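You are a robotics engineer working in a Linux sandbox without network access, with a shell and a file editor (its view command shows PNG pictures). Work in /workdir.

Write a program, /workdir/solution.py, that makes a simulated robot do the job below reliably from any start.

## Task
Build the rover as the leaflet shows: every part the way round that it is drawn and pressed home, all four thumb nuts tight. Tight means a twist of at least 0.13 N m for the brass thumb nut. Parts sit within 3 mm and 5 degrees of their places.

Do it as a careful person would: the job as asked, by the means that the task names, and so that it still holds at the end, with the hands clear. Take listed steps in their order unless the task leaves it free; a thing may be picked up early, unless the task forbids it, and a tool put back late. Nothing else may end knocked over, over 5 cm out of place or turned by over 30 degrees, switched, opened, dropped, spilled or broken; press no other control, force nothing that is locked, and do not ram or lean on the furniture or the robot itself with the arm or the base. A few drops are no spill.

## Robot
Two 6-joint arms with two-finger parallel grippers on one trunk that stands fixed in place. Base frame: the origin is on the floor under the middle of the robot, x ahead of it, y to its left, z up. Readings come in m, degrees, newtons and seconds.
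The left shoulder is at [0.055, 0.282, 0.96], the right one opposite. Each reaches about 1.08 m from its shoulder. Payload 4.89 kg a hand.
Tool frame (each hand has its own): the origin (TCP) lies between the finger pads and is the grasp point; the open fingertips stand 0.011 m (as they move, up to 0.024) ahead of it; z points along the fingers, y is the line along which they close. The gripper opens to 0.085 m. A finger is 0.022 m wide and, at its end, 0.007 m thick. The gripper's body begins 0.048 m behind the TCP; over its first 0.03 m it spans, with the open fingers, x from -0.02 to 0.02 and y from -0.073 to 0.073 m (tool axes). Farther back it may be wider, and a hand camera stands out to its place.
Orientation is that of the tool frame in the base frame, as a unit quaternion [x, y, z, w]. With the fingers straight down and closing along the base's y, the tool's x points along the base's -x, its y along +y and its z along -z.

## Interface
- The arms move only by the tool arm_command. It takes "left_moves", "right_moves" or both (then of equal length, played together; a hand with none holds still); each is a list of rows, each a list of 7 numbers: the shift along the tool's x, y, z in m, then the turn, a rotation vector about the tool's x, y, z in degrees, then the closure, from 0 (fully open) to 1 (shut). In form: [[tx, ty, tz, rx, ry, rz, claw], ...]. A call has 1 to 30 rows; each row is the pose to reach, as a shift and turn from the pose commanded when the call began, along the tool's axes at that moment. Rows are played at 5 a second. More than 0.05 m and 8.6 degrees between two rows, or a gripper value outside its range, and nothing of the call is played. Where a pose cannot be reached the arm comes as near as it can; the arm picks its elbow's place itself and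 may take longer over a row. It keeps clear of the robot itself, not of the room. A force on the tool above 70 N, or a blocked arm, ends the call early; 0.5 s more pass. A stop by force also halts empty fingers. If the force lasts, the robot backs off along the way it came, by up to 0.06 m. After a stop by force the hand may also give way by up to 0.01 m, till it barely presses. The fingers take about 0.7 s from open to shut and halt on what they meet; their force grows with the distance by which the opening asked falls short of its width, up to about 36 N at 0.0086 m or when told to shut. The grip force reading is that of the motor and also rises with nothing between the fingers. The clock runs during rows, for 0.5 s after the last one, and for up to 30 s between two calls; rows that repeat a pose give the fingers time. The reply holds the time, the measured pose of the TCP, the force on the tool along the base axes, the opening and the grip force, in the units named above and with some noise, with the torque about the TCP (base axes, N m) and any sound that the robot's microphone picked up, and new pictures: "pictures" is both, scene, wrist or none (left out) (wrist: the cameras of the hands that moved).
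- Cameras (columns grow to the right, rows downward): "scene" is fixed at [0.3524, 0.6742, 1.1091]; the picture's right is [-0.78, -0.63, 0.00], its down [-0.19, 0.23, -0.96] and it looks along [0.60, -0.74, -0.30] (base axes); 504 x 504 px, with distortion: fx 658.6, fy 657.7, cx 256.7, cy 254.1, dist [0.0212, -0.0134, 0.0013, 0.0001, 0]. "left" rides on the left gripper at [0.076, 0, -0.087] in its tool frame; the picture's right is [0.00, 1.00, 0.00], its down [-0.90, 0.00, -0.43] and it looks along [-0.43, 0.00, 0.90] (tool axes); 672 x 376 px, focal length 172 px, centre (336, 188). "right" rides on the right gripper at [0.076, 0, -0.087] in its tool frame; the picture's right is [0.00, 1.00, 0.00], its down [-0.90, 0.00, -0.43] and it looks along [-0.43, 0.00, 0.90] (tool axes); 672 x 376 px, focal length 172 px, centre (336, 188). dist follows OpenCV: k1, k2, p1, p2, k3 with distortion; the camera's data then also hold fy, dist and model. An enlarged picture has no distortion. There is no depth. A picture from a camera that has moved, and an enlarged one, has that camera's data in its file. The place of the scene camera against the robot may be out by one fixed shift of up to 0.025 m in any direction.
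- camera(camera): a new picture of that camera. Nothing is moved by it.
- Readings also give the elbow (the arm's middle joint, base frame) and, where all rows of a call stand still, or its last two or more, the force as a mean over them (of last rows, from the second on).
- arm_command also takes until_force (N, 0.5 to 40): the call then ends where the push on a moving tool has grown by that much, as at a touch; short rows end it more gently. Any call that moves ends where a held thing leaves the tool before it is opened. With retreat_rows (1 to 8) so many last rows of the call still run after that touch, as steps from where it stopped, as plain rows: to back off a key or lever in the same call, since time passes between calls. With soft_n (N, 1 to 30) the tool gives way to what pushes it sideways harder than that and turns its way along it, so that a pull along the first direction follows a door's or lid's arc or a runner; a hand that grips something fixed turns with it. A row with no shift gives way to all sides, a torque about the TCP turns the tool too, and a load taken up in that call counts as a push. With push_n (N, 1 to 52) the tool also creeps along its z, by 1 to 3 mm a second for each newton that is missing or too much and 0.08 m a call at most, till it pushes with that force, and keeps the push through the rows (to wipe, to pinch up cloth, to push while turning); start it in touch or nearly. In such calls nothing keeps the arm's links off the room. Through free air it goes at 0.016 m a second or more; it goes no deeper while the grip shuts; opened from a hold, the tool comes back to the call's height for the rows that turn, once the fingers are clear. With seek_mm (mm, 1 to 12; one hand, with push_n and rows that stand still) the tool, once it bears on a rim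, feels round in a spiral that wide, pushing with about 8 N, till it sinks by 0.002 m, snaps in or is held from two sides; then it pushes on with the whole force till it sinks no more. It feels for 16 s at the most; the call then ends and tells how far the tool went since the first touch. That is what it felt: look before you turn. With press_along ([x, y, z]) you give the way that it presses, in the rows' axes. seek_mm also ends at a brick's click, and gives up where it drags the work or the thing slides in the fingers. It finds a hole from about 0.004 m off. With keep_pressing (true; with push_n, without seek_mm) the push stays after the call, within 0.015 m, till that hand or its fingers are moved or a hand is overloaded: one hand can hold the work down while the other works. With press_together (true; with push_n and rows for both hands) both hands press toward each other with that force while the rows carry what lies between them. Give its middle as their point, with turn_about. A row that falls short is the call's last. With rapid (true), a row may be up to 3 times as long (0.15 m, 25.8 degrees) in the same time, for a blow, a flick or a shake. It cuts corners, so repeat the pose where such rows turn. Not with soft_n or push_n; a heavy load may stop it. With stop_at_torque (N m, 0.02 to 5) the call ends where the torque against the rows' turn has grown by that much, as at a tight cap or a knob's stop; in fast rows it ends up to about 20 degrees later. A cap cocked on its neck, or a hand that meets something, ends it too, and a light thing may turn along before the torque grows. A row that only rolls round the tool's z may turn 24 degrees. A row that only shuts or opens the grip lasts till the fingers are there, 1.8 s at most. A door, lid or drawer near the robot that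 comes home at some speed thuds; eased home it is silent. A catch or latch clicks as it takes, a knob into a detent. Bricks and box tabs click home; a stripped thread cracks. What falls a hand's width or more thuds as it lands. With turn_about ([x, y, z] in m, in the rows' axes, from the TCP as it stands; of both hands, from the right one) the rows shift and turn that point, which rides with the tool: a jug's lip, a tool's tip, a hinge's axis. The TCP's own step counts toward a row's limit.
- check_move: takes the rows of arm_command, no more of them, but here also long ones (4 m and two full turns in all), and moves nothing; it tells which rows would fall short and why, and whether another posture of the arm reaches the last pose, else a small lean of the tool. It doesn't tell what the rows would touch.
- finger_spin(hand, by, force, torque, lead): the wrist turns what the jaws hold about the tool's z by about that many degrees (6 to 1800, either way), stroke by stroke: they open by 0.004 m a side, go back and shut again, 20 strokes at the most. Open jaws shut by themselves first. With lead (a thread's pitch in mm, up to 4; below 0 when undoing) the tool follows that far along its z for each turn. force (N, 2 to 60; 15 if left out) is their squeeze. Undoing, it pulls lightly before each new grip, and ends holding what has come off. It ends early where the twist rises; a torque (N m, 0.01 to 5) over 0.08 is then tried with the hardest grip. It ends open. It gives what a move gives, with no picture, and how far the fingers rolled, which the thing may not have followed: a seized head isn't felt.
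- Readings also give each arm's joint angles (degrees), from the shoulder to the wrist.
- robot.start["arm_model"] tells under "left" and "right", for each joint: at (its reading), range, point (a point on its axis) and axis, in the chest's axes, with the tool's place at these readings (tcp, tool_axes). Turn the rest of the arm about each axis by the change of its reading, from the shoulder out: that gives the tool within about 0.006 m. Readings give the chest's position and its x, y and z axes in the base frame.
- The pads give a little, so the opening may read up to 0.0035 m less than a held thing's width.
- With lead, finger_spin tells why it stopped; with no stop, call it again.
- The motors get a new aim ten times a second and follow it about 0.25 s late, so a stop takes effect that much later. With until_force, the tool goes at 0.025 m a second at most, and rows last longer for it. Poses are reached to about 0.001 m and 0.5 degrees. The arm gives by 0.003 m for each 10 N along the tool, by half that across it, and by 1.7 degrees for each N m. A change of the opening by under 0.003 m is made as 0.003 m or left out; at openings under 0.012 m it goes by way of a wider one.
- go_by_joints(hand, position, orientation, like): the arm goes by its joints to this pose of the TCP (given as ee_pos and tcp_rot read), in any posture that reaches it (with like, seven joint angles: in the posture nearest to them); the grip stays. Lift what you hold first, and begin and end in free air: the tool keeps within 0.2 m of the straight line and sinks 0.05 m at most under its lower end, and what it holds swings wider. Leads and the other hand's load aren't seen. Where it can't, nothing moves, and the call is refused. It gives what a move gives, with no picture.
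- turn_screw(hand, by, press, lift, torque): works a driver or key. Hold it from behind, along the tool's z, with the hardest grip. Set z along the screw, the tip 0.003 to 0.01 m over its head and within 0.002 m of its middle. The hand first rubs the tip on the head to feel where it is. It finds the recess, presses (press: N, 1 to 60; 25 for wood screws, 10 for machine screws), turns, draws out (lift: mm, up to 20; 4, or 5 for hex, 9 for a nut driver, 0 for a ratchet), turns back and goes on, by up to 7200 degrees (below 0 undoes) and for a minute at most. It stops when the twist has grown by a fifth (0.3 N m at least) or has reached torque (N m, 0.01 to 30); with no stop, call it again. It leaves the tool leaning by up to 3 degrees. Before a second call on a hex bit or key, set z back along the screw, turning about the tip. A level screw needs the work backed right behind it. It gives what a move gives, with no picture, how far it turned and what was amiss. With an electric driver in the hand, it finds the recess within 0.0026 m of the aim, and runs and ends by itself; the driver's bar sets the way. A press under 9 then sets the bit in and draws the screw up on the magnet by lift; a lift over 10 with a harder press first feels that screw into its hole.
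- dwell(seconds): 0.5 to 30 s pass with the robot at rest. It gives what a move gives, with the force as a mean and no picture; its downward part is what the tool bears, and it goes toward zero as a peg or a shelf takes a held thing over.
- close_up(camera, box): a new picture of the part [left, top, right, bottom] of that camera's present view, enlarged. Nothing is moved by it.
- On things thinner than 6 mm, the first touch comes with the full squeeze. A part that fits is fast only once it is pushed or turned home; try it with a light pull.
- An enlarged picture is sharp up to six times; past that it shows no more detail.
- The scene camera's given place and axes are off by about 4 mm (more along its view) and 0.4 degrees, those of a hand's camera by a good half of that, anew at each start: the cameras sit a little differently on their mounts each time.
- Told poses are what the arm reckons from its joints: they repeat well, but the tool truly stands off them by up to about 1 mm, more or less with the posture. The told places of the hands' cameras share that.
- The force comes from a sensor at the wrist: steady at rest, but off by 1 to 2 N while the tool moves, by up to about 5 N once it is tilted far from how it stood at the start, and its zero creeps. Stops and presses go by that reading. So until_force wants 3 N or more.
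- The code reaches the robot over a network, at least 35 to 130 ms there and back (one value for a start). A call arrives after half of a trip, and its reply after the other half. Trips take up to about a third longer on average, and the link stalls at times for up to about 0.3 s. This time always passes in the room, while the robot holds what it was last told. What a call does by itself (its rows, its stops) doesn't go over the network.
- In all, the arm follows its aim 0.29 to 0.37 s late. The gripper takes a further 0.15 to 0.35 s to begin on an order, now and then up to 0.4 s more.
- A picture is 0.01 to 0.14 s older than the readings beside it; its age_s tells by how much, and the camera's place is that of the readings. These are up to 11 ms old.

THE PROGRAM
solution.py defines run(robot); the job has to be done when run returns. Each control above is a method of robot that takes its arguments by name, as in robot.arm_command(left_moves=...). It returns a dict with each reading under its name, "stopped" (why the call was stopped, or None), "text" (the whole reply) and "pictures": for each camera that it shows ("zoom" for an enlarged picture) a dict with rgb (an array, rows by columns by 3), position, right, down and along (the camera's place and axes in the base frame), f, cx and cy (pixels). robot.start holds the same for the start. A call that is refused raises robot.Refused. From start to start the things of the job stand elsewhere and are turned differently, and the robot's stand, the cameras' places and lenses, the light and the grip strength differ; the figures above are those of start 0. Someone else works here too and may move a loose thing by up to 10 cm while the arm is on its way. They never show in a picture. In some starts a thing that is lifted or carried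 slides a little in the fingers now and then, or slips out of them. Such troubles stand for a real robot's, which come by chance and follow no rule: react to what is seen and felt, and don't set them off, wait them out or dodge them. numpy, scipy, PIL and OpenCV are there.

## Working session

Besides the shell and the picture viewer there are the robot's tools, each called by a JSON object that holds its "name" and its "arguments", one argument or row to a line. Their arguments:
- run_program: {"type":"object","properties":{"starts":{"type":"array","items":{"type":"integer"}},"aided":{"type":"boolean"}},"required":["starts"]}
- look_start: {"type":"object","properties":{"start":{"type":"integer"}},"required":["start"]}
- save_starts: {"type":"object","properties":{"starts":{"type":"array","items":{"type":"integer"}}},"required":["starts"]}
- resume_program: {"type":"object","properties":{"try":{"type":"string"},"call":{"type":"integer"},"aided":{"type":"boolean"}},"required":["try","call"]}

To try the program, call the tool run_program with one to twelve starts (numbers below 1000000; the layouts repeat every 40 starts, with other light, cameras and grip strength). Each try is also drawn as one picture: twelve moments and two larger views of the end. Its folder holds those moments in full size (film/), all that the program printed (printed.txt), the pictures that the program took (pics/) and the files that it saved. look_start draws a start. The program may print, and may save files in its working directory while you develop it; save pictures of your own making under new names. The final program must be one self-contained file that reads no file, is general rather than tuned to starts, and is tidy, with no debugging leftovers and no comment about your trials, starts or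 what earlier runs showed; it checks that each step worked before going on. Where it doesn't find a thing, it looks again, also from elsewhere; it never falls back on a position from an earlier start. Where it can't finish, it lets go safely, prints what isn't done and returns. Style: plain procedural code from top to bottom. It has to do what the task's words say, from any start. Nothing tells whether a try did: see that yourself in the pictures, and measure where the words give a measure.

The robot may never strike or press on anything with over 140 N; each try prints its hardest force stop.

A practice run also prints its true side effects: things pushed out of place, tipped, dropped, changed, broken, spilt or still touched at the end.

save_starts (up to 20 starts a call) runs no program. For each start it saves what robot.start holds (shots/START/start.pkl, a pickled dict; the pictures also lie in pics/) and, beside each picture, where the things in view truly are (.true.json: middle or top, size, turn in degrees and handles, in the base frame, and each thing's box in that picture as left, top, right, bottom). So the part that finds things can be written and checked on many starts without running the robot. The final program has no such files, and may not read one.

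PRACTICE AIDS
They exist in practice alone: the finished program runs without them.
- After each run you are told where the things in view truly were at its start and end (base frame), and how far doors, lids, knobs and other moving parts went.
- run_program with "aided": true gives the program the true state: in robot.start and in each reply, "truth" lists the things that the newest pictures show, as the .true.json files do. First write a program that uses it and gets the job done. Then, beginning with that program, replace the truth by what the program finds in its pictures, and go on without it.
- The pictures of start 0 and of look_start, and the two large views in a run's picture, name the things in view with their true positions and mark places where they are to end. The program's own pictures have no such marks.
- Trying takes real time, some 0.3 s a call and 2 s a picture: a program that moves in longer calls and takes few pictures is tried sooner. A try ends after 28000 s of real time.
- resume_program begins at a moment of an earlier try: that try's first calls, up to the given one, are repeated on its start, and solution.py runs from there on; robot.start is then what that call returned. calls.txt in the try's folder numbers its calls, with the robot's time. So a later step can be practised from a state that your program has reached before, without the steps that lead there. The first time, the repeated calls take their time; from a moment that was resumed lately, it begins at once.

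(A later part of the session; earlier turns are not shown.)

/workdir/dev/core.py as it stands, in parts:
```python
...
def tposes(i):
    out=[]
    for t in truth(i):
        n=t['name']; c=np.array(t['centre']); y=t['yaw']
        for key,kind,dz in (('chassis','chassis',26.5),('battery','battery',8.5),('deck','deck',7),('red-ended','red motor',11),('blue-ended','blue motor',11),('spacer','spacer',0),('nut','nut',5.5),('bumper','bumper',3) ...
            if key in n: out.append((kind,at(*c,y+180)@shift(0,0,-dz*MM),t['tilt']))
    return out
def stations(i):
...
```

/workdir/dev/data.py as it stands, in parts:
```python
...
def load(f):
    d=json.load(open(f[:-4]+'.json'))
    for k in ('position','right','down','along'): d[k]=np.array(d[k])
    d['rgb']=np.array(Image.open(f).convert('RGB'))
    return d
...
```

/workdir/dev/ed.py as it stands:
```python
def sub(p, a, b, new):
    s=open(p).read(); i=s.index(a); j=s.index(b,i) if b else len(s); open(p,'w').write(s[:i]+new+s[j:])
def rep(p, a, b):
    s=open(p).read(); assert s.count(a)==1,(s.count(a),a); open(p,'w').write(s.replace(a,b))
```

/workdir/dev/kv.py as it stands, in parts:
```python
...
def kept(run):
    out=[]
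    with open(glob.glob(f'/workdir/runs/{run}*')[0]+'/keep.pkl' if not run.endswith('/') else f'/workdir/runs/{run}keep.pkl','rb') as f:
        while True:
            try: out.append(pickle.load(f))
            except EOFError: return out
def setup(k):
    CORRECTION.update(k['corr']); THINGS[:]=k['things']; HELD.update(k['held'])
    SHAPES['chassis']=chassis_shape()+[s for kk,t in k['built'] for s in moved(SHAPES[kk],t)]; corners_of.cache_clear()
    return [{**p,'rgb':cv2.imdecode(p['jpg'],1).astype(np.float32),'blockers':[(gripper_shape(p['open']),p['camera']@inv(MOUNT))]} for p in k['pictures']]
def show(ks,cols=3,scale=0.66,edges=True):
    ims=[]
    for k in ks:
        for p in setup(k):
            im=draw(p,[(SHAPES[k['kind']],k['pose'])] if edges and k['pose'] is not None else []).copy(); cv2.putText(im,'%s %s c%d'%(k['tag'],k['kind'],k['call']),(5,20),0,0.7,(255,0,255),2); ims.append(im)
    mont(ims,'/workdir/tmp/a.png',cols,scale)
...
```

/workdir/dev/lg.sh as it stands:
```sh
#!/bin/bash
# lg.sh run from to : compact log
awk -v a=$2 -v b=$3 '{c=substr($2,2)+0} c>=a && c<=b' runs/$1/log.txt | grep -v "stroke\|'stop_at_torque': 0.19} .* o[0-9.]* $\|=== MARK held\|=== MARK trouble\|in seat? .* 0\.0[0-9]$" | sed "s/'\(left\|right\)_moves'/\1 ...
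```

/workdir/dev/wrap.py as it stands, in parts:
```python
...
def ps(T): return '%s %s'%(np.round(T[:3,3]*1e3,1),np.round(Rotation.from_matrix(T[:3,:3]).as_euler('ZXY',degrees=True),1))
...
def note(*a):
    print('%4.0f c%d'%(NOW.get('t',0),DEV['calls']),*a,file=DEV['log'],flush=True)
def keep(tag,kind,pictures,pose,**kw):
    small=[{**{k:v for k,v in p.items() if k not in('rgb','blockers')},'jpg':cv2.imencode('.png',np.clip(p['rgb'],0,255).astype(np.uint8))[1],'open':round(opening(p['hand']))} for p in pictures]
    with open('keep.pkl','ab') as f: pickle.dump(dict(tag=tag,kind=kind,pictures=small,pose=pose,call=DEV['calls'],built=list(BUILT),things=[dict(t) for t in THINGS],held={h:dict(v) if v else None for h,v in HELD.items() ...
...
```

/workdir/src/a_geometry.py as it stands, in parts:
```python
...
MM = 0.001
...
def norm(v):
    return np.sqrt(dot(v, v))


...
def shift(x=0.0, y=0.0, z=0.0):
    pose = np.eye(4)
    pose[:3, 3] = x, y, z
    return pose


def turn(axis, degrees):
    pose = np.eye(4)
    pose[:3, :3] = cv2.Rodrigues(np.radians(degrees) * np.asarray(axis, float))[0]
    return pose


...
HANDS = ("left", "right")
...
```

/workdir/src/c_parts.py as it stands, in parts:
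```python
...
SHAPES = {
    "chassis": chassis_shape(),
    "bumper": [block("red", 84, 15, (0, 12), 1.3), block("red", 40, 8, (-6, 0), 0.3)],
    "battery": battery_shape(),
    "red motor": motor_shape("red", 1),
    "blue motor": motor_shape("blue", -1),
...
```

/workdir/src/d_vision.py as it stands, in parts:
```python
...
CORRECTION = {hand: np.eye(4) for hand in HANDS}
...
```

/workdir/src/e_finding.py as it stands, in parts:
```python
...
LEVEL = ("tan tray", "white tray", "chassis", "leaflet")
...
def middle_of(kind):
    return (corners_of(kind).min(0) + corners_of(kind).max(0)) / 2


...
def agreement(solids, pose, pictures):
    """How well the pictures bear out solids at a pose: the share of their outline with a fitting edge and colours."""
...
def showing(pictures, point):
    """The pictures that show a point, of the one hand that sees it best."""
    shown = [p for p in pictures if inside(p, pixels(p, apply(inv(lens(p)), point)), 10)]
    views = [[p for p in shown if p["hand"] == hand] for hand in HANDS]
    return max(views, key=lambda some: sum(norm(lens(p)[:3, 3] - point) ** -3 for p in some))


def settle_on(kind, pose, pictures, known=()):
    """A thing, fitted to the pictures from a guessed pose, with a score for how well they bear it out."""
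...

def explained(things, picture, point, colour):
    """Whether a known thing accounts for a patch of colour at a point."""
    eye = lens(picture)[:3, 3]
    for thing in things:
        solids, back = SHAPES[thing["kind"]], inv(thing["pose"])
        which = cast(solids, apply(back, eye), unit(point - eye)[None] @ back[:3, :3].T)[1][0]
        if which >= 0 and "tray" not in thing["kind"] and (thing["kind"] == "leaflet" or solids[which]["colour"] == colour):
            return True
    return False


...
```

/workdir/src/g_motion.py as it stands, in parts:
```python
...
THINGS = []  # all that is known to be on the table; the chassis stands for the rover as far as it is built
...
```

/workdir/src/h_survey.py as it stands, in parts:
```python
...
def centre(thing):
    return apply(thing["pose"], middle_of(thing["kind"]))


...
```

View /workdir/tmp/a.png

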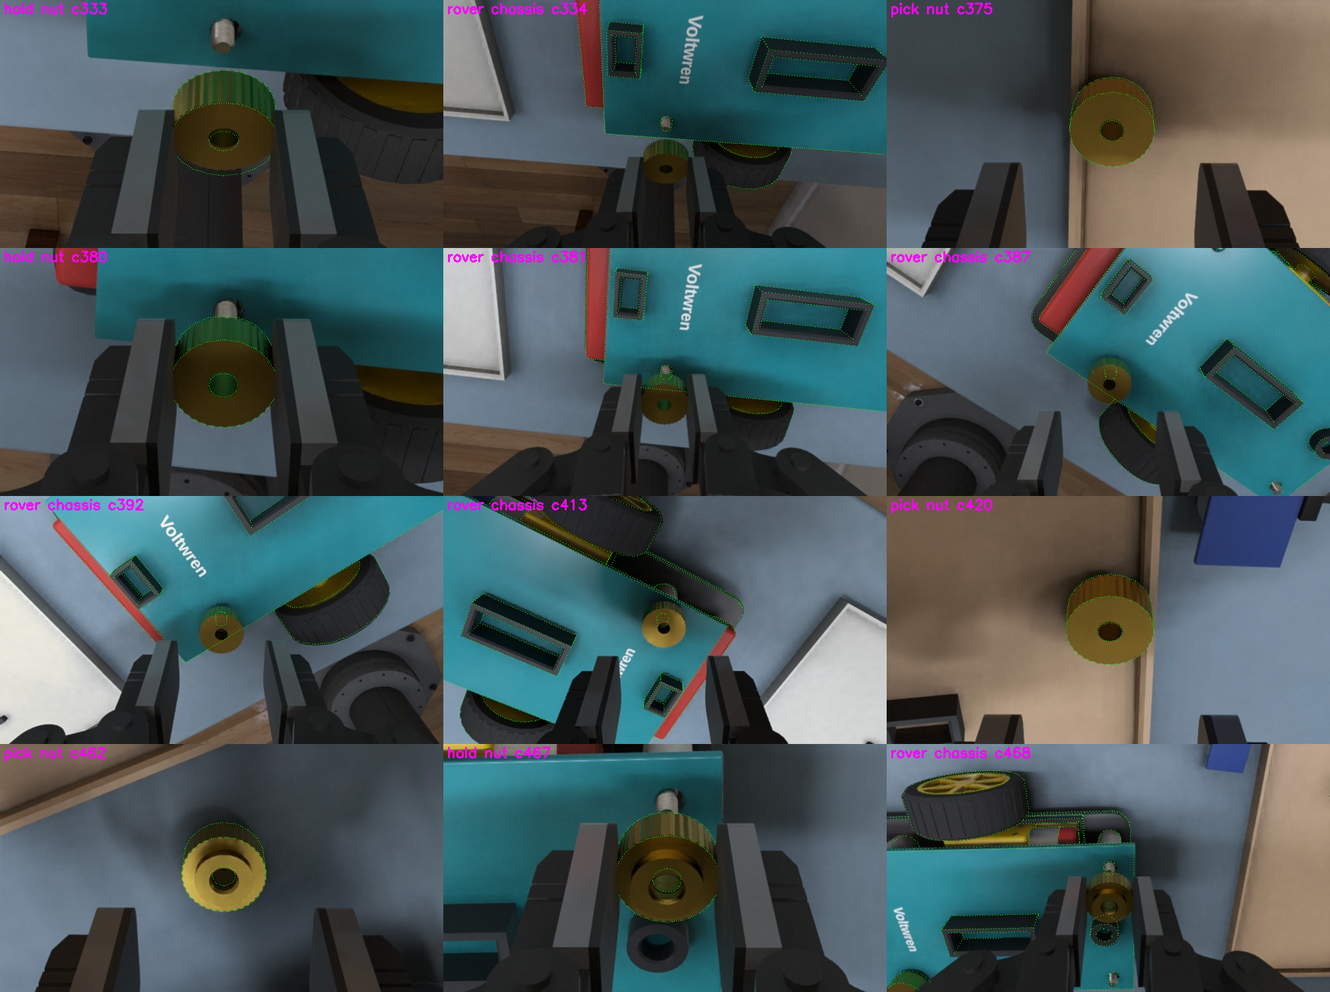

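```bash
cd /workdir; dev/lg.sh 029_start47 85 150; echo; dev/lg.sh 029_start52 290 412; echo; dev/lg.sh 029_start52 635 766
```

```text
 132 c85 > {right: 8, uf: 6} F[-0.6, -0.9, -0.2] T[0.09, -0.07, -0.04] o28.8 
 134 c86 gripped [ 0.1 -0. 0.1] [-0.2 -0.2 0.1] 14.8
 138 c89 hold bumper [-0.6 -0. -0. ] [-0. -0. 0.2] 0.80 slid [-1.3 0. 0.9] [ 0. 0. -0.1] 0.81
 138 c90 rover [825. 71.6 739.4] [-89.9 0.1 -0.1] 0.50
 140 c92 hold bumper [-0.4 -0. -0. ] [-0. 0.1 -0. ] 0.76 slid [-0.6 -0. 0.1] [-0. 0.1 -0.1] 0.76
 140 c93 rover [824.5 71.3 739.3] [-90. 0.1 -0.1] 0.46
 140 c93 lined up [-0.06 0.45 11.01]
 142 c94 > {right: 5, uf: 12} F[1.8, -0.2, 4.2] T[0.1, -0.03, 0.0] o14.8 
 142 c94 went in [0.34 1.02 2.27] [1.8, -0.2, 4.2]
 142 c94 pressed [0.34 1.02 2.27] [1.8, -0.2, 4.2]
 146 c96 easiest left 0.9198872778375913 3.114131888235481
 151 c98 > {left: 3, uf: 8} F[0.7, 0.8, 7.0] T[-0.08, -0.25, 0.03] o85.3 
 154 c99 > {left: 10, push_n: 52} F[-5.4, 4.5, 50.7] T[-0.23, -0.58, 0.12] o86.8 
 154 c99 pushed [4.1 0.2 4.3] [ 0.1 -0.5 -2.4]
 155 c100 easiest left 0.9250028982531779 1.3840516635745732
 159 c102 > {left: 4, uf: 8} F[0.5, -0.8, 3.3] T[0.02, -0.11, 0.0] o85.3 stopped in row 4
 162 c103 > {left: 10, push_n: 52} F[-5.4, 4.2, 50.7] T[-0.15, -0.54, 0.13] o86.8 
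 162 c103 pushed [ 5. -0.2 6.2] [ 0.3 -0.6 -2.1]
 163 c104 easiest left 0.9306696879414768 1.5426394567533492
 167 c106 > {left: 4, uf: 8} F[-0.3, 0.7, 2.9] T[-0.05, -0.23, 0.02] o85.3 stopped in row 4
 170 c107 > {left: 10, push_n: 52} F[-4.9, 5.4, 51.9] T[-0.04, -0.41, 0.15] o86.8 
 170 c107 pushed [3.9 0.3 7.6] [ 0.5 -0.5 -1.9]
 171 c109 rover [818. 70.7 740. ] [-92.4 0. 0.1] 0.53
 171 c110 seated [0.8 0.3 4.9] [ 0.6 4.7 -2. ] 0.76 []
 171 c110 TROUBLE the bumper is not home
 179 c137 rover in stock [818.4 70.2 740. ] [-92.4 -0. 0. ] [0.42 0.42]
 179 c137 stock tan 38 lea 37 whi 26 cha 100 dec 43 whe 56 whe 45 red 51 blu 63 boa 30 sen 52 lam 39 nut 55 nut 51 nut 38 nut 37 spa 45 spa 39 spa 37 spa 41 bum 64
 191 c141 in seat? bumper [1.7 2. 3.2] [ 0.3 9.9 -5.6] 0.49
 191 c141 easiest left 0.9198872778375913 1.5935872672972178
 196 c143 > {left: 3, uf: 8} F[0.7, 1.6, 6.4] T[-0.05, -0.28, 0.08] o85.3 
 198 c144 > {left: 10, push_n: 52} F[-4.7, 4.8, 51.2] T[-0.23, -0.57, 0.12] o86.8 
 198 c144 pushed [ 4.4 -0.1 3.8] [ 0.4 -0.7 -2.4]
 200 c145 easiest left 0.9250028982531779 1.4016057546484564
 204 c147 > {left: 4, uf: 8} F[-0.7, 0.2, 2.7] T[-0.04, -0.16, 0.0] o85.3 stopped in row 4
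 206 c148 > {left: 10, push_n: 52} F[-6.0, 5.0, 53.1] T[-0.19, -0.52, 0.05] o86.8 
 206 c148 pushed [ 4. -0.6 5.9] [ 0.4 -0.5 -2. ]
 208 c149 easiest left 0.9306696879414768 1.5373947487817683

 477 c290 seated [0.3 0.2 0.2] [-0. -0.8 0.1] 0.27 []
 477 c290 === MARK spacer cpu 136 real 753
 483 c294 examine deck [914. 306.7 758.1] [179.1 -1.6 -0.9] -> [914.3 307.1 756.2] [178.6 0. -0. ] [0.61]
 483 c294 plan left 2.5 0 tilts [0, 0] [-0. -4. 29.8] [-90. 0. 180.]
 487 c296 pick deck left width 17.4 31.4 last look [-0.3 0. 0.6] [-0. 0. 0.] 0.59
 490 c297 > {left: 8, uf: 6} F[-0.2, -0.2, -0.5] T[0.03, -0.02, 0.01] o31.8 
 491 c298 gripped [-0.1 0.1 -0.1] [-0.1 0.1 0.2] 18.5
 495 c300 > {left: 16, rapid: True} F[-0.5, 0.0, -0.2] T[0.0, -0.04, -0.01] o0.0 stopped in row 7: the held thing left the tool
 495 c300 TROUBLE the deck slipped in the fingers
 502 c327 rover in stock [801.5 44.9 740.3] [-0.4 -0. -0. ] [0.53 0.52]
 502 c327 stock tan 47 lea 29 whi 29 cha 100 boa 32 sen 56 lam 49 nut 59 nut 53 nut 48 nut 56 dec 35
 519 c335 examine deck [904.3 283.9 757. ] [-16.2 1.6 0.4] -> [904.3 285.1 756.8] [-16.5 0. 0. ] [0.44]
 519 c335 plan left 2.8 0 tilts [0, 0] [-0. -4. 29.8] [-90. 0. 180.]
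 521 c337 pick deck left width 17.4 31.4 last look [-0.1 -0.1 -0.2] [-0. 0. 0.] 0.45
 524 c338 > {left: 8, uf: 6} F[0.0, -0.5, -0.2] T[0.07, 0.01, 0.01] o31.4 
 525 c339 gripped [-0.3 -0.4 -0.1] [-0.2 -0. -0.2] 18.5
 530 c342 hold deck [ 0. 0.1 -0.1] [-0. 0.1 -0.1] 0.36 slid [4.8 0.1 0. ] [-0. 0. 0.1] 0.40
 530 c343 rover [801.6 46. 739.8] [-0.3 0. 0. ] 0.83
 532 c344 lined up [ 0.71 0.12 13.38]
 534 c345 > {left: 5, uf: 12} F[0.3, -0.5, 0.0] T[0.06, 0.05, 0.0] o18.5 stopped in row 5
 534 c345 went in [-0.53 -0.29 8.28] [0.3, -0.5, 0.0]
 552 c346 > {left: 6, push_n: 10, seek_mm: 3} F[-0.2, 1.5, 7.1] T[0.03, 0.02, 0.1] o18.5 the left tool went since the first touch: [0.0027, 0.0001, -0.0003]
 552 c346 sought [2.47 0.11 8.09] [-0.2, 1.5, 7.1]
 553 c348 hold deck [-0.3 0.4 0.2] [-0.3 -0. -1.3] 0.29 slid [4.9 0.1 1.7] [ 0. -0. 0.2] 0.39
 553 c349 rover [801.7 46.1 739.7] [-0.3 0. 0. ] 0.74
 556 c350 > {left: 5, uf: 12} F[0.3, 0.5, 0.2] T[-0.02, 0.05, -0.01] o18.5 stopped in row 5
 556 c350 went in [-0.08 0.58 8.59] [0.3, 0.5, 0.2]
 574 c351 > {left: 6, push_n: 10, seek_mm: 3} F[-1.3, 1.6, 7.2] T[0.05, 0.02, -0.08] o18.5 the left tool went since the first touch: [0.0029, 0.0006, -0.0005]
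 574 c351 sought [2.65 1.06 8.05] [-1.3, 1.6, 7.2]
 575 c353 hold deck [-0.2 -0.1 -0.3] [-0. 0.1 0.2] 0.37 slid [ 7. -0. -0.7] [-0. 0.1 -0.1] 0.47
 575 c354 rover [801.5 46.3 739.8] [-0.3 0. 0. ] 0.72
 575 c354 TROUBLE the deck did not go in
 582 c356 > {left: 12, uf: 8} F[0.5, -0.1, 2.5] T[0.0, 0.13, 0.01] o18.5 
 582 c356 put down [ 0.4 -0.2 0.6] [-0. 0. 0.]
 593 c385 rover in stock [801.3 45. 740. ] [-0.3 -0. 0. ] [0.51 0.52]
 593 c385 stock tan 47 lea 29 whi 29 cha 100 boa 33 sen 57 lam 47 nut 68 nut 47 nut 49 nut 59 dec 43
 610 c393 examine deck [900.6 272.6 757.1] [163.7 0.5 -1.3] -> [901.2 273.7 756.6] [163.6 -0. -0. ] [0.6]
 610 c393 plan left 2.8 0 tilts [0, 0] [-0. -4. 29.8] [-90. 0. 180.]
 614 c395 pick deck left width 17.4 31.4 last look [-0.2 0.3 -0. ] [-0. 0. 0.] 0.56
 616 c396 > {left: 8, uf: 6} F[-0.3, -0.6, 0.2] T[0.1, -0.03, 0.0] o31.8 
 618 c397 gripped [-0.5 -0.1 -0.2] [0.2 0.1 0. ] 18.5
 623 c400 hold deck [ 0.5 0.1 -0.2] [ 0.1 0.1 -0.2] 0.57 slid [ 0.7 0.1 -0.4] [ 0.1 0. -0.2] 0.57
 623 c401 rover [801.8 46. 740.1] [-0.1 -0. 0. ] 0.84
 626 c402 lined up [ 0.03 -0.19 13.45]
 628 c403 > {left: 5, uf: 12} F[0.1, 0.0, 0.6] T[-0.06, 0.09, 0.0] o18.5 
 628 c403 went in [-0.34 0.4 0.12] [0.1, 0.0, 0.6]
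 628 c403 pressed [-0.34 0.4 0.12] [0.1, 0.0, 0.6]
 631 c406 rover [801.9 46.1 740.1] [-0.4 0. 0. ] 0.27
 631 c407 seated [-0.5 0.1 -0.2] [ 0.1 -0.1 0.2] 0.60 []
 631 c407 === MARK deck cpu 163 real 1008
 638 c411 examine nut [773.5 -93.6 739.7] [ 4. -2.4 6.1] -> [774.9 -94. 739.8] [ 2.1 0. -0. ] [0.6 0.6]
 638 c411 plan right 2.7 8 tilts [0, 0] [-0. 0. 27.4] [-90. 0. 180.]

1175 c635 rover [803.6 48.6 739.5] [-3.5 -0. -0. ] 0.54
1179 c637 hold sensor [-0.5 0.1 0.2] [-0. -0. -0.7] 0.53 slid [-0.9 0.1 0.6] [ 0. -0. -0.5] 0.54
1179 c638 rover [803.8 48.6 739.4] [-3.5 -0.1 0. ] 0.55
1179 c638 lined up [ 0.13 0.27 11.79]
1184 c639 > {right: 5, uf: 12} F[-1.3, 0.6, 2.8] T[0.05, -0.2, -0.02] o44.8 
1184 c639 went in [0.79 0.63 1.54] [-1.3, 0.6, 2.8]
1184 c639 pressed [0.79 0.63 1.54] [-1.3, 0.6, 2.8]
1187 c641 easiest right 0.9260921042684644 1.4806156343090011
1191 c643 > {right: 3, uf: 8} F[-0.7, -0.2, 4.5] T[0.2, 0.0, 0.06] o85.1 
1193 c644 > {right: 10, push_n: 52} F[-9.4, -4.1, 53.6] T[0.41, 0.35, 0.0] o87.3 
1193 c644 pushed [0.4 1.7 0.9] [-0.3 1.1 -0.7]
1195 c645 easiest right 0.9208463693169575 1.517144711841626
1198 c647 > {right: 4, uf: 8} F[0.3, -0.3, 3.4] T[0.11, -0.02, 0.02] o85.1 stopped in row 4
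1201 c648 > {right: 10, push_n: 52} F[-8.1, 2.9, 51.7] T[0.71, 0.27, -0.05] o85.8 
1201 c648 pushed [1.2 4.8 2.4] [ 0.4 1.8 -0.7]
1203 c649 easiest right 0.9176197285627387 1.6605109789224226
1206 c651 > {right: 4, uf: 8} F[0.2, -0.1, 2.3] T[0.12, -0.04, 0.02] o85.1 stopped in row 4
1209 c652 > {right: 10, push_n: 52} F[-1.5, 10.4, 48.7] T[0.48, 0.34, -0.03] o81.8 
1209 c652 pushed [ 2.6 6.9 -4.2] [ 0.1 1.8 -0.9]
1210 c654 rover [804.6 42.2 739.6] [-4. -0. 0.1] 0.08
1210 c654 TROUBLE the rover is not where it was
1221 c681 rover in stock [804. 35.5 740. ] [-3.9 0. -0. ] [0.11 0.42]
1221 c681 stock tan 47 lea 29 whi 29 cha 100 lam 49
1232 c685 in seat? sensor [ 0. -0. 1.1] [-0.5 -0.1 0.2] 0.49
1232 c685 easiest left 0.9260947786196587 1.2165107210352883
1236 c687 > {left: 3, uf: 8} F[0.1, -0.8, 2.9] T[0.24, 0.13, 0.01] o85.1 
1238 c688 > {left: 10, push_n: 52} F[-11.3, 3.2, 53.2] T[0.93, 0.4, 0.14] o87.3 
1238 c688 pushed [0.7 0.1 0.3] [ 0.3 1.1 -0.7]
1240 c689 easiest left 0.9208463693169575 1.0233931087857102
1244 c691 > {left: 4, uf: 8} F[-0.3, -1.0, 1.6] T[0.18, 0.01, -0.02] o85.1 stopped in row 4
1246 c692 > {left: 10, push_n: 52} F[-9.8, 6.1, 52.7] T[1.7, 0.42, 0.18] o87.3 
1246 c692 pushed [0.8 1. 1.6] [ 0.4 2.6 -1. ]
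1248 c693 easiest left 0.9176222310862917 1.0228551514828548
1251 c695 > {left: 4, uf: 8} F[-1.3, 0.3, 2.4] T[0.09, 0.01, 0.02] o85.1 stopped in row 4
1254 c696 > {left: 10, push_n: 52} F[-3.6, 10.2, 47.0] T[0.59, 0.43, -0.05] o81.8 
1254 c696 pushed [ 2.9 2.7 -5.6] [ 0.1 1. -0.7]
1255 c697 > {left: 4} F[0.1, -0.3, -0.4] T[0.07, 0.03, -0.03] o85.1 heard: snap
1255 c698 rover [806.3 30.6 740. ] [-3.9 -0. 0.2] 0.16
1255 c698 TROUBLE the rover is not where it was
1267 c725 rover in stock [804.7 22.2 740. ] [-3.6 0. -0. ] [0.42 0.42]
1267 c725 stock tan 47 lea 29 whi 29 cha 100 lam 51 sen 52
1277 c729 in seat? sensor [0.2 0. 0.1] [-0.1 0.3 0.1] 0.50
1277 c729 easiest left 0.9260947786196587 1.2777158694471227
1282 c731 > {left: 3, uf: 8} F[0.6, -0.6, 1.3] T[0.16, 0.05, -0.04] o85.1 
1285 c732 > {left: 10, push_n: 52} F[-7.8, 7.7, 52.2] T[1.06, 0.33, 0.05] o86.9 
1285 c732 pushed [0.7 1.8 0.9] [ 0.6 1.5 -0.8]
1286 c733 easiest left 0.9208463693169575 1.0704583411656383
1289 c735 > {left: 4, uf: 8} F[-0.7, 0.9, 6.8] T[0.41, 0.04, 0.01] o85.5 
1292 c736 > {left: 10, push_n: 52} F[-8.4, 11.2, 53.2] T[2.24, 0.26, 0.22] o85.8 
1292 c736 pushed [1.9 4.2 0.7] [ 0.2 3.6 -1. ]
1294 c737 easiest left 0.9176197285627387 1.0311211886423
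1297 c739 > {left: 4, uf: 8} F[-0.3, -1.4, 1.3] T[0.17, 0.03, -0.01] o85.5 stopped in row 4
1300 c740 > {left: 10, push_n: 52} F[-6.7, 10.0, 50.9] T[2.27, 0.43, 0.11] o86.6 
1300 c740 pushed [1.4 3.6 2.4] [ 0.6 3.6 -0.6]
1301 c742 rover [807.6 14.8 739.9] [-3.9 -0. 0.2] 0.48
1301 c743 seated [ 0.1 -0. 0.2] [-0.1 -0.1 0.3] 0.43 []
1301 c743 === MARK sensor cpu 242 real 3041
1310 c747 examine lamp [ 859.6 -288. 756.2] [131.7 84.3 139.4] -> [ 859.8 -289. 754.8] [ 39.5 81.3 -128.7] [0.5 0.49]
1310 c747 plan right 7.7 0 tilts [50, 45] [ 0. -20. 17.5] [ -90. 0. -135.]
1314 c749 pick lamp right width 17.8 31.8 last look [ 0.4 -0.1 -0.4] [-0. 0. 0.] 0.39
1317 c750 > {right: 8, uf: 6} F[-0.7, 0.3, 2.5] T[0.0, 0.13, 0.02] o32.6 
1318 c751 gripped [-0.1 -0.1 -0.4] [ 0.2 -0.3 -0.2] 17.8
1323 c754 hold lamp [0.3 0.1 0.2] [0. 0. 0.5] 0.45 slid [0.1 0.1 0.9] [0. 0. 1.2] 0.43
1323 c755 rover [807.5 15.7 739.9] [-3.9 0.1 0.1] 0.55
1327 c757 hold lamp [0.2 0.1 0.1] [-0. -0. 0.2] 0.33 slid [0. 0.1 1.2] [0. 0. 1.6] 0.33
1327 c758 rover [807.4 15.9 739.9] [-3.9 0. 0.1] 0.53
1327 c758 lined up [-0.29 -0.81 10.74]
1331 c759 > {right: 5, uf: 12} F[-2.0, -0.1, 2.6] T[0.11, -0.31, -0.17] o17.8 
1331 c759 went in [0.76 0.49 0.92] [-2.0, -0.1, 2.6]
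1333 c760 > {right: 8, push_n: 35} F[-9.6, -0.1, 34.3] T[0.37, 0.07, 0.03] o17.8 heard: snap
1333 c760 pressed at [ 0.6 -91.5 71.5] [ -90.2 0.6 -133.6]
1335 c761 > {right: 4, push_n: 2} F[-1.9, -0.1, 3.5] T[-0.01, -0.19, -0.03] o17.8 
1335 c761 pressed [ 0.83 0.75 -0.24] [-1.9, -0.1, 3.5]
1338 c764 rover [806.6 16.1 739.8] [-4.7 0. 0.1] 0.53
1338 c765 seated [ 0.2 0. -1. ] [-0. -0.1 -0.2] 0.18 [snap]
1338 c765 === MARK lamp cpu 249 real 3094
1342 c766 END cpu 249 real 3095
```

```bash
cd /workdir/dev; python - <<'E'
from kv import *
a=[k for k in kept('029_start47/') if k['call'] in (92,109,110,141) and k['tag']!='stock']
b=[k for k in kept('029_start55/') if 743<=k['call']<=756 or k['call'] in(52,)]
c=[k for k in kept('029_start52/') if k['call'] in (406,)]
print([(k['tag'],k['call']) for k in a+b+c]); show(a+b+c,4,0.55)
E
cd ..; dev/lg.sh 029_start55 738 763; grep -h -B1 -A3 "push_n': 52" runs/029_start{40,55,52}/log.txt | grep "pushed\|push_n" | head -12| cut -c1-150; dev/lg.sh 029_start47 150 160
```

```text
[('hold', 92), ('rover', 109), ('seated', 110), ('seat', 141), ('pick', 52), ('hold', 744), ('rover', 745), ('rover', 751), ('rover', 756), ('rover', 406)]
1146 c739 pick nut right width 19.8 33.8 last look [-0.3 -0. -0. ] [-0. 0. 0.] 0.62
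1148 c740 > {right: 8, uf: 6} F[-1.1, 1.7, 0.9] T[-0.17, -0.13, 0.02] o34.4 
1150 c741 gripped [-0.1 0.2 0.2] [-0.1 -0. 0.3] 20.0
1154 c744 hold nut [0. 0.2 0.1] [ 0. -0. -0.2] 0.56 slid [-8.2 0.3 5. ] [ -0. -0. -19.5] 0.70
1154 c745 rover [830.4 -15. 740.1] [-93. -0.1 0.1] 0.59
1158 c746 lined up [-0.46 0.09 10.19]
1160 c747 > {right: 5, uf: 6} F[-1.0, 1.3, 1.3] T[-0.13, 0.0, -0.12] o20.0 
1160 c747 nut on [-0.46 0.09 0.49] [-1.0, 1.3, 1.3] [-15.9 0.3 34. ] [ 90. -34.2 -180. ]
1162 c748 > {rapid: True, right: 15, stop_at_torque: 0.15} F[-1.2, 3.4, 1.1] T[-0.26, -0.05, -0.13] o20.0 right hand out of reach, approached as far as the arm can: row 4 (row 4: joint 3 at 
1162 c748 nut started [ 0.36 -0.24 0.32] [-1.2, 3.4, 1.1]
1165 c750 > {right: 4} F[-1.2, 2.8, 0.8] T[-0.2, -0.09, -0.11] o34.0 right hand out of reach, approached as far as the arm can: row 4 (row 4: joint 3 at its end (1 is at the shoulder); short
1165 c751 rover [829.9 -15.2 739.8] [-93. -0.1 -0. ] 0.47
1165 c751 steadying right room 45 tilt 44 [inf 7.7]
1172 c753 > {right: 5, uf: 5} F[0.7, -0.4, 2.3] T[0.1, 0.05, 0.15] o0.0 stopped in row 5
1174 c754 > {right: 6, push_n: 14, keep_pressing: True} F[-0.9, -1.6, 13.5] T[0.32, 0.07, 0.18] o0.0 
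1174 c754 holding [ 0. -0.2 4.9] [ 0.1 0.4 -0.4]
1177 c756 rover [830.2 -15.4 739.7] [-93.3 -0.2 0.1] 0.49
1180 c757 > {left: 7, uf: 6} F[-0.5, -0.8, -0.4] T[0.11, -0.08, 0.02] o32.4 
1180 c757 at nut [-0.1 0.2 -0.5] [-0.1 -0. 0.4]
1192 c762 TROUBLE the nut did not get tight
1196 c763 END cpu 218 real 2638
 206 c127   >  {'left_moves': 10, 'push_n': 52} F[-10.0, 4.6, 51.3] T[1.19, 0.41, 0.17] o86.1 heard: snap
 206 c127 pushed [0.6 0.4 1.5] [ 0.2  1.6 -0.6]
 257 c178   >  {'right_moves': 10, 'push_n': 52} F[-1.7, -5.0, 52.2] T[-0.14, 0.04, 0.02] o86.8 heard: snap
 257 c178 pushed [4.1 0.3 1.1] [ 0.1  0.1 -1.5]
 178 c113   >  {'right_moves': 10, 'push_n': 52} F[-12.7, -1.4, 52.2] T[0.43, 0.21, 0.17] o86.9 heard: snap
 178 c113 pushed [0.4 3.7 1.3] [ 0.2  1.4 -0.3]
1193 c644   >  {'right_moves': 10, 'push_n': 52} F[-9.4, -4.1, 53.6] T[0.41, 0.35, 0.0] o87.3 
1193 c644 pushed [0.4 1.7 0.9] [-0.3  1.1 -0.7]
1201 c648   >  {'right_moves': 10, 'push_n': 52} F[-8.1, 2.9, 51.7] T[0.71, 0.27, -0.05] o85.8 
1201 c648 pushed [1.2 4.8 2.4] [ 0.4  1.8 -0.7]
1209 c652   >  {'right_moves': 10, 'push_n': 52} F[-1.5, 10.4, 48.7] T[0.48, 0.34, -0.03] o81.8 
1209 c652 pushed [ 2.6  6.9 -4.2] [ 0.1  1.8 -0.9]
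 212 c151 > {left: 4, uf: 8} F[-0.5, 0.9, 2.3] T[-0.07, -0.15, 0.02] o85.3 stopped in row 4
 215 c152 > {left: 10, push_n: 52} F[-4.1, 3.9, 51.0] T[0.03, -0.4, 0.01] o86.8 heard: snap
 215 c152 pushed [ 4.2 -0.5 4.3] [ 0.2 -0.1 -1.6]
 216 c154 rover [810.8 71.9 739.5] [-93.2 -0.1 -0. ] 0.55
 216 c155 seated [-0.3 0.6 -0.2] [-0.1 3.3 -0.3] 0.78 [snap]
 216 c155 === MARK bumper cpu 61 real 364
 222 c159 examine red motor [808. 211.3 747.6] [89.8 -0.5 -1. ] -> [806.7 211.6 745.3] [89.7 0. 0. ] [0.68]
 222 c159 plan left 4.1 0 tilts [0, 0] [-0. 6. 31.8] [-90. 0. 180.]
```

View /workdir/tmp/a.png

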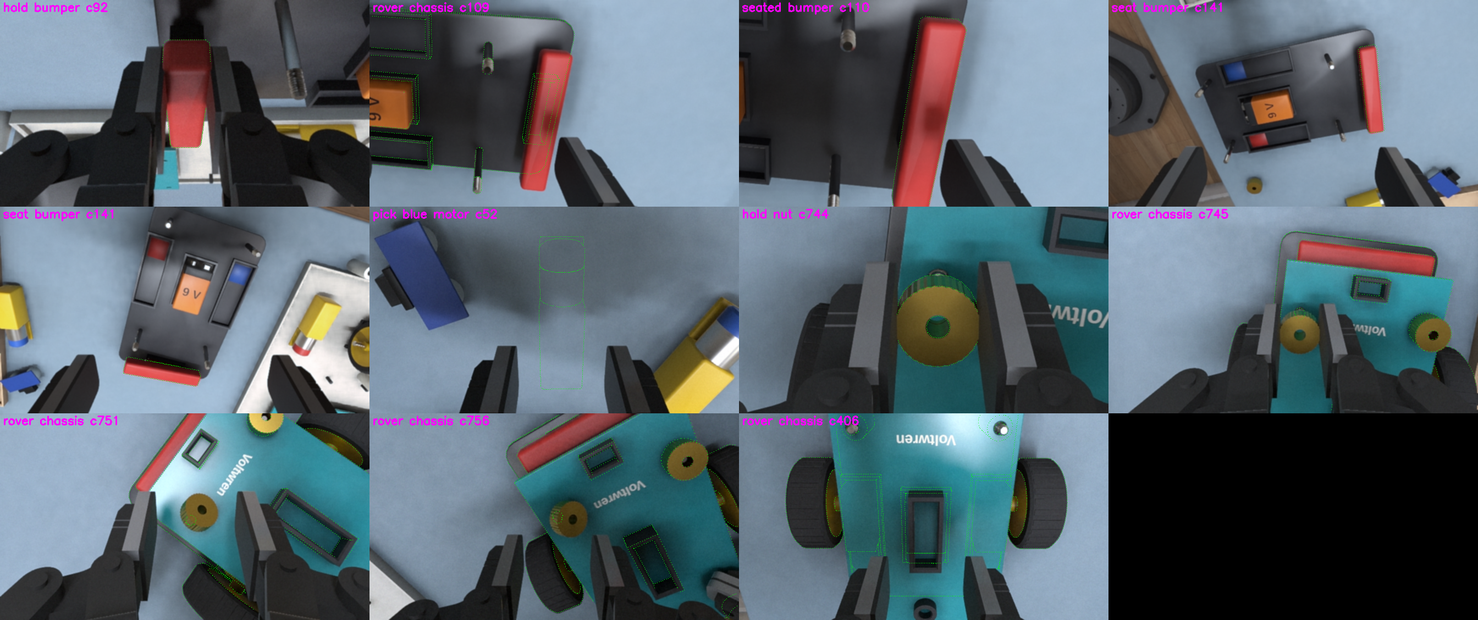

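```bash
cd /workdir/dev; python - <<'E'
from ed import *
p='../src/e_finding.py'
rep(p,'''def explained(things''','''def right_way_round(thing, pictures, known):
    """The thing, or the same turned end for end if the pictures bear that out better; a nut is told by its collar."""
    kind, pose = thing["kind"], thing["pose"]
    if kind == "nut":
        other = pose @ shift(0, 0, 13.5 * MM) @ turn(X, 180)
    else:
        other = pose @ shift(*2 * middle_of(kind)[:2]) @ turn(Z, 180)
    both = [thing, settle_on(kind, other, pictures, known)]
    scores = [one["score"] for one in both]
    if kind == "nut":
        knurl, collar = SHAPES["nut"][:1], [{**SHAPES["nut"][1], "colour": ""}]
        hiding = [[{**p, "blockers": p["blockers"] + [(knurl, one["pose"])]} for p in pictures] for one in both]
        scores = [agreement(collar, one["pose"], seen) + 0.15 * max(one["pose"][2, 2], 0) for one, seen in zip(both, hiding)]
        note("collar", np.round(scores, 2), np.round([one["pose"][2, 2] for one in both], 1), np.round([one["score"] for one in both], 2))  #D
    return both[np.argmax(scores)]


def explained(things''')
E
cat > t10.py <<'E'
from kv import *
for run in sorted(glob.glob('/workdir/runs/02[3-9]*/keep.pkl')):
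    for k in kept(run.split('/')[-2]+'/'):
        if k['tag']=='examine' and k['kind'] in ('nut','deck'):
            P=setup(k); known=[t for t in THINGS if t['kind'] in LEVEL]
            t=settle_on(k['kind'],k['pose'],P,known); print(run.split('/')[-2][4:],k['call'],k['kind'],'%.2f'%t['score'],end=' '); r=right_way_round(t,P,known)
            if r is not t: print('   FLIPPED',ps(r['pose']),r['score'])
print('stations')
for i in (7,12,14,21,25,26,27,28,38):
    W=pickle.load(open(f'../tmp/w{i}.pkl','rb'))['things']; P=stations(i)[2:]
    for h in HANDS: CORRECTION[h]=np.eye(4)
    T=tposes(i)
    for t in W:
        if t['kind']=='nut':
            tt=min((x for x in T if x[0]=='nut'),key=lambda x:norm((x[1]-t['pose'])[:2,3])); print(i,'true tilt',tt[2],end=' '); right_way_round(t,showing(P,centre(t)),W)
E
python t10.py
```

```text
start34 362 deck 0.59 start34 382 nut 0.54 collar [0.15 0.02] [ 1. -1.] [0.54 0.46]
start34 433 nut 0.54 collar [0.15 0.02] [ 1. -1.] [0.54 0.46]
start34 470 nut 0.54 collar [0.15 0.06] [ 1. -1.] [0.54 0.45]
start34 515 nut 0.55 collar [0.15 0.03] [ 1. -1.] [0.55 0.46]
start34 592 nut 0.54 collar [0.15 0.  ] [ 1. -1.] [0.54 0.43]
start34 635 nut 0.52 collar [0.15 0.01] [ 1. -1.] [0.52 0.42]
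start34 678 nut 0.55 collar [0.15 0.01] [ 1. -1.] [0.55 0.43]
start34 723 nut 0.57 collar [0.15 0.02] [ 1. -1.] [0.57 0.45]
start34 766 nut 0.56 collar [0.15 0.04] [ 1. -1.] [0.56 0.45]
start34 809 nut 0.57 collar [0.15 0.04] [ 1. -1.] [0.57 0.46]
start34 515 nut 0.45 collar [0.15 0.01] [ 1. -1.] [0.45 0.39]
start34 562 nut 0.53 collar [0.15 0.03] [ 1. -1.] [0.53 0.45]
start34 607 nut 0.50 collar [0.15 0.02] [ 1. -1.] [0.5  0.43]
start40 308 deck 0.63 start40 326 nut 0.61 collar [0.15 0.02] [ 1. -1.] [0.61 0.51]
start40 373 nut 0.60 collar [0.15 0.03] [ 1. -1.] [0.6 0.5]
start40 418 nut 0.60 collar [0.15 0.02] [ 1. -1.] [0.6  0.53]
start40 460 nut 0.58 collar [0.15 0.24] [ 1. -1.] [0.58 0.57]
   FLIPPED [ 813.3 -140.3  750.7] [ -69.08    2.96 -179.03] 0.5682573204064597
start47 347 deck 0.59 start47 365 nut 0.64 collar [0.15 0.1 ] [ 1. -1.] [0.64 0.51]
start47 410 nut 0.54 collar [0.15 0.08] [ 1. -1.] [0.54 0.45]
start47 455 nut 0.50 collar [0.15 0.1 ] [ 1. -1.] [0.5  0.43]
start47 500 nut 0.58 collar [0.15 0.1 ] [ 1. -1.] [0.58 0.49]
start47 540 nut 0.60 collar [0.15 0.09] [ 1. -1.] [0.6 0.5]
start47 577 nut 0.63 collar [0.15 0.1 ] [ 1. -1.] [0.63 0.51]
start47 622 nut 0.61 collar [0.15 0.08] [ 1. -1.] [0.61 0.5 ]
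start47 667 nut 0.57 collar [0.15 0.07] [ 1. -1.] [0.57 0.5 ]
start47 712 nut 0.61 collar [0.15 0.11] [ 1. -1.] [0.61 0.5 ]
start47 757 nut 0.62 collar [0.15 0.12] [ 1. -1.] [0.62 0.51]
start47 802 nut 0.57 collar [0.15 0.09] [ 1. -1.] [0.57 0.48]
start47 847 nut 0.62 collar [0.15 0.08] [ 1. -1.] [0.62 0.51]
start47 892 nut 0.63 collar [0.15 0.1 ] [ 1. -1.] [0.63 0.51]
start52 294 deck 0.61 start52 335 deck 0.44    FLIPPED [904.3 285.1 757. ] [163.48  -0.09  -0.34] 0.6006602821901776
start52 393 deck 0.60 start52 411 nut 0.60 collar [0.15 0.  ] [ 1. -1.] [0.6  0.48]
start52 456 nut 0.55 collar [0.15 0.  ] [ 1. -1.] [0.55 0.46]
start52 501 nut 0.59 collar [0.15 0.  ] [ 1. -1.] [0.59 0.48]
start52 546 nut 0.61 collar [0.13 0.03] [ 0.9 -0.9] [0.61 0.54]
start52 560 nut 0.62 collar [0.15 0.09] [ 1. -1.] [0.62 0.51]
start55 359 deck 0.60 start55 377 nut 0.56 collar [0.15 0.05] [ 1. -1.] [0.56 0.49]
start55 422 nut 0.61 collar [0.13 0.05] [ 0.9 -0.9] [0.61 0.49]
start55 467 nut 0.54 collar [0.15 0.06] [ 1. -1.] [0.54 0.47]
start55 512 nut 0.55 collar [0.15 0.06] [ 1. -1.] [0.55 0.47]
start55 557 nut 0.59 collar [0.15 0.05] [ 1. -1.] [0.59 0.51]
start55 602 nut 0.52 collar [0.15 0.07] [ 1. -1.] [0.52 0.43]
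start55 647 nut 0.58 collar [0.15 0.08] [ 1. -1.] [0.58 0.48]
start55 692 nut 0.57 collar [0.15 0.06] [ 1. -1.] [0.57 0.47]
start55 737 nut 0.58 collar [0.15 0.06] [ 1. -1.] [0.58 0.48]
stations
7 true tilt 0 collar [0.15 0.03] [ 1. -1.] [0.63 0.54]
7 true tilt 0 collar [0.15 0.03] [ 1. -1.] [0.44 0.43]
7 true tilt 0 collar [0.15 0.02] [ 1. -1.] [0.4  0.32]
7 true tilt 0 collar [0.15 0.01] [ 1. -1.] [0.37 0.42]
12 true tilt 0 collar [0.15 0.02] [ 1. -1.] [0.61 0.51]
12 true tilt 30 collar [0.13 0.03] [ 0.8 -0.8] [0.57 0.46]
12 true tilt 0 collar [0.15 0.04] [ 1. -1.] [0.51 0.41]
12 true tilt 0 collar [0.15 0.08] [ 1. -1.] [0.47 0.16]
14 true tilt 0 collar [0.15 0.03] [ 1. -1.] [0.55 0.46]
14 true tilt 0 collar [0.15 0.  ] [ 1. -1.] [0.46 0.48]
14 true tilt 0 collar [0.15 0.03] [ 1. -1.] [0.45 0.36]
14 true tilt 0 collar [0.15 0.03] [ 1. -1.] [0.44 0.36]
21 true tilt 0 collar [0.15 0.05] [ 1. -1.] [0.44 0.34]
21 true tilt 0 collar [0.15 0.02] [ 1. -1.] [0.43 0.37]
21 true tilt 0 collar [0.15 0.04] [ 1. -1.] [0.33 0.4 ]
21 true tilt 0 collar [0.13 0.14] [ 0.9 -0.7] [0.29 0.29]
25 true tilt 0 collar [0.15 0.1 ] [ 1. -1.] [0.57 0.27]
25 true tilt 0 collar [0.15 0.13] [ 1. -1.] [0.54 0.13]
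25 true tilt 180 collar [0.15 0.02] [ 1. -1.] [0.52 0.19]
25 true tilt 0 collar [0.15 0.01] [ 1. -1.] [0.43 0.35]
26 true tilt 0 collar [0.15 0.02] [ 1. -1.] [0.63 0.62]
26 true tilt 0 collar [0.15 0.04] [ 1. -1.] [0.53 0.37]
26 true tilt 0 collar [0.15 0.02] [ 1. -1.] [0.51 0.41]
26 true tilt 0 collar [0.15 0.04] [ 1. -1.] [0.5  0.41]
27 true tilt 0 collar [0.15 0.01] [ 1. -1.] [0.55 0.49]
27 true tilt 0 collar [0.15 0.03] [ 1. -1.] [0.48 0.41]
27 true tilt 180 collar [0.14 0.16] [ 0.9 -1. ] [0.47 0.44]
27 true tilt 0 collar [0.15 0.1 ] [ 1. -1.] [0.47 0.13]
28 true tilt 0 collar [0.14 0.03] [ 1. -1.] [0.55 0.38]
28 true tilt 0 collar [0.15 0.03] [ 1. -1.] [0.49 0.45]
28 true tilt 0 collar [0.15 0.04] [ 1. -1.] [0.43 0.36]
28 true tilt 0 collar [0.15 0.01] [ 1. -1.] [0.38 0.44]
38 true tilt 0 collar [0.15 0.02] [ 1. -1.] [0.64 0.61]
38 true tilt 0 collar [0.15 0.02] [ 1. -1.] [0.5  0.39]
38 true tilt 0 collar [0.15 0.02] [ 1. -1.] [0.47 0.4 ]
38 true tilt 0 collar [0.15 0.03] [ 1. -1.] [0.46 0.38]
```

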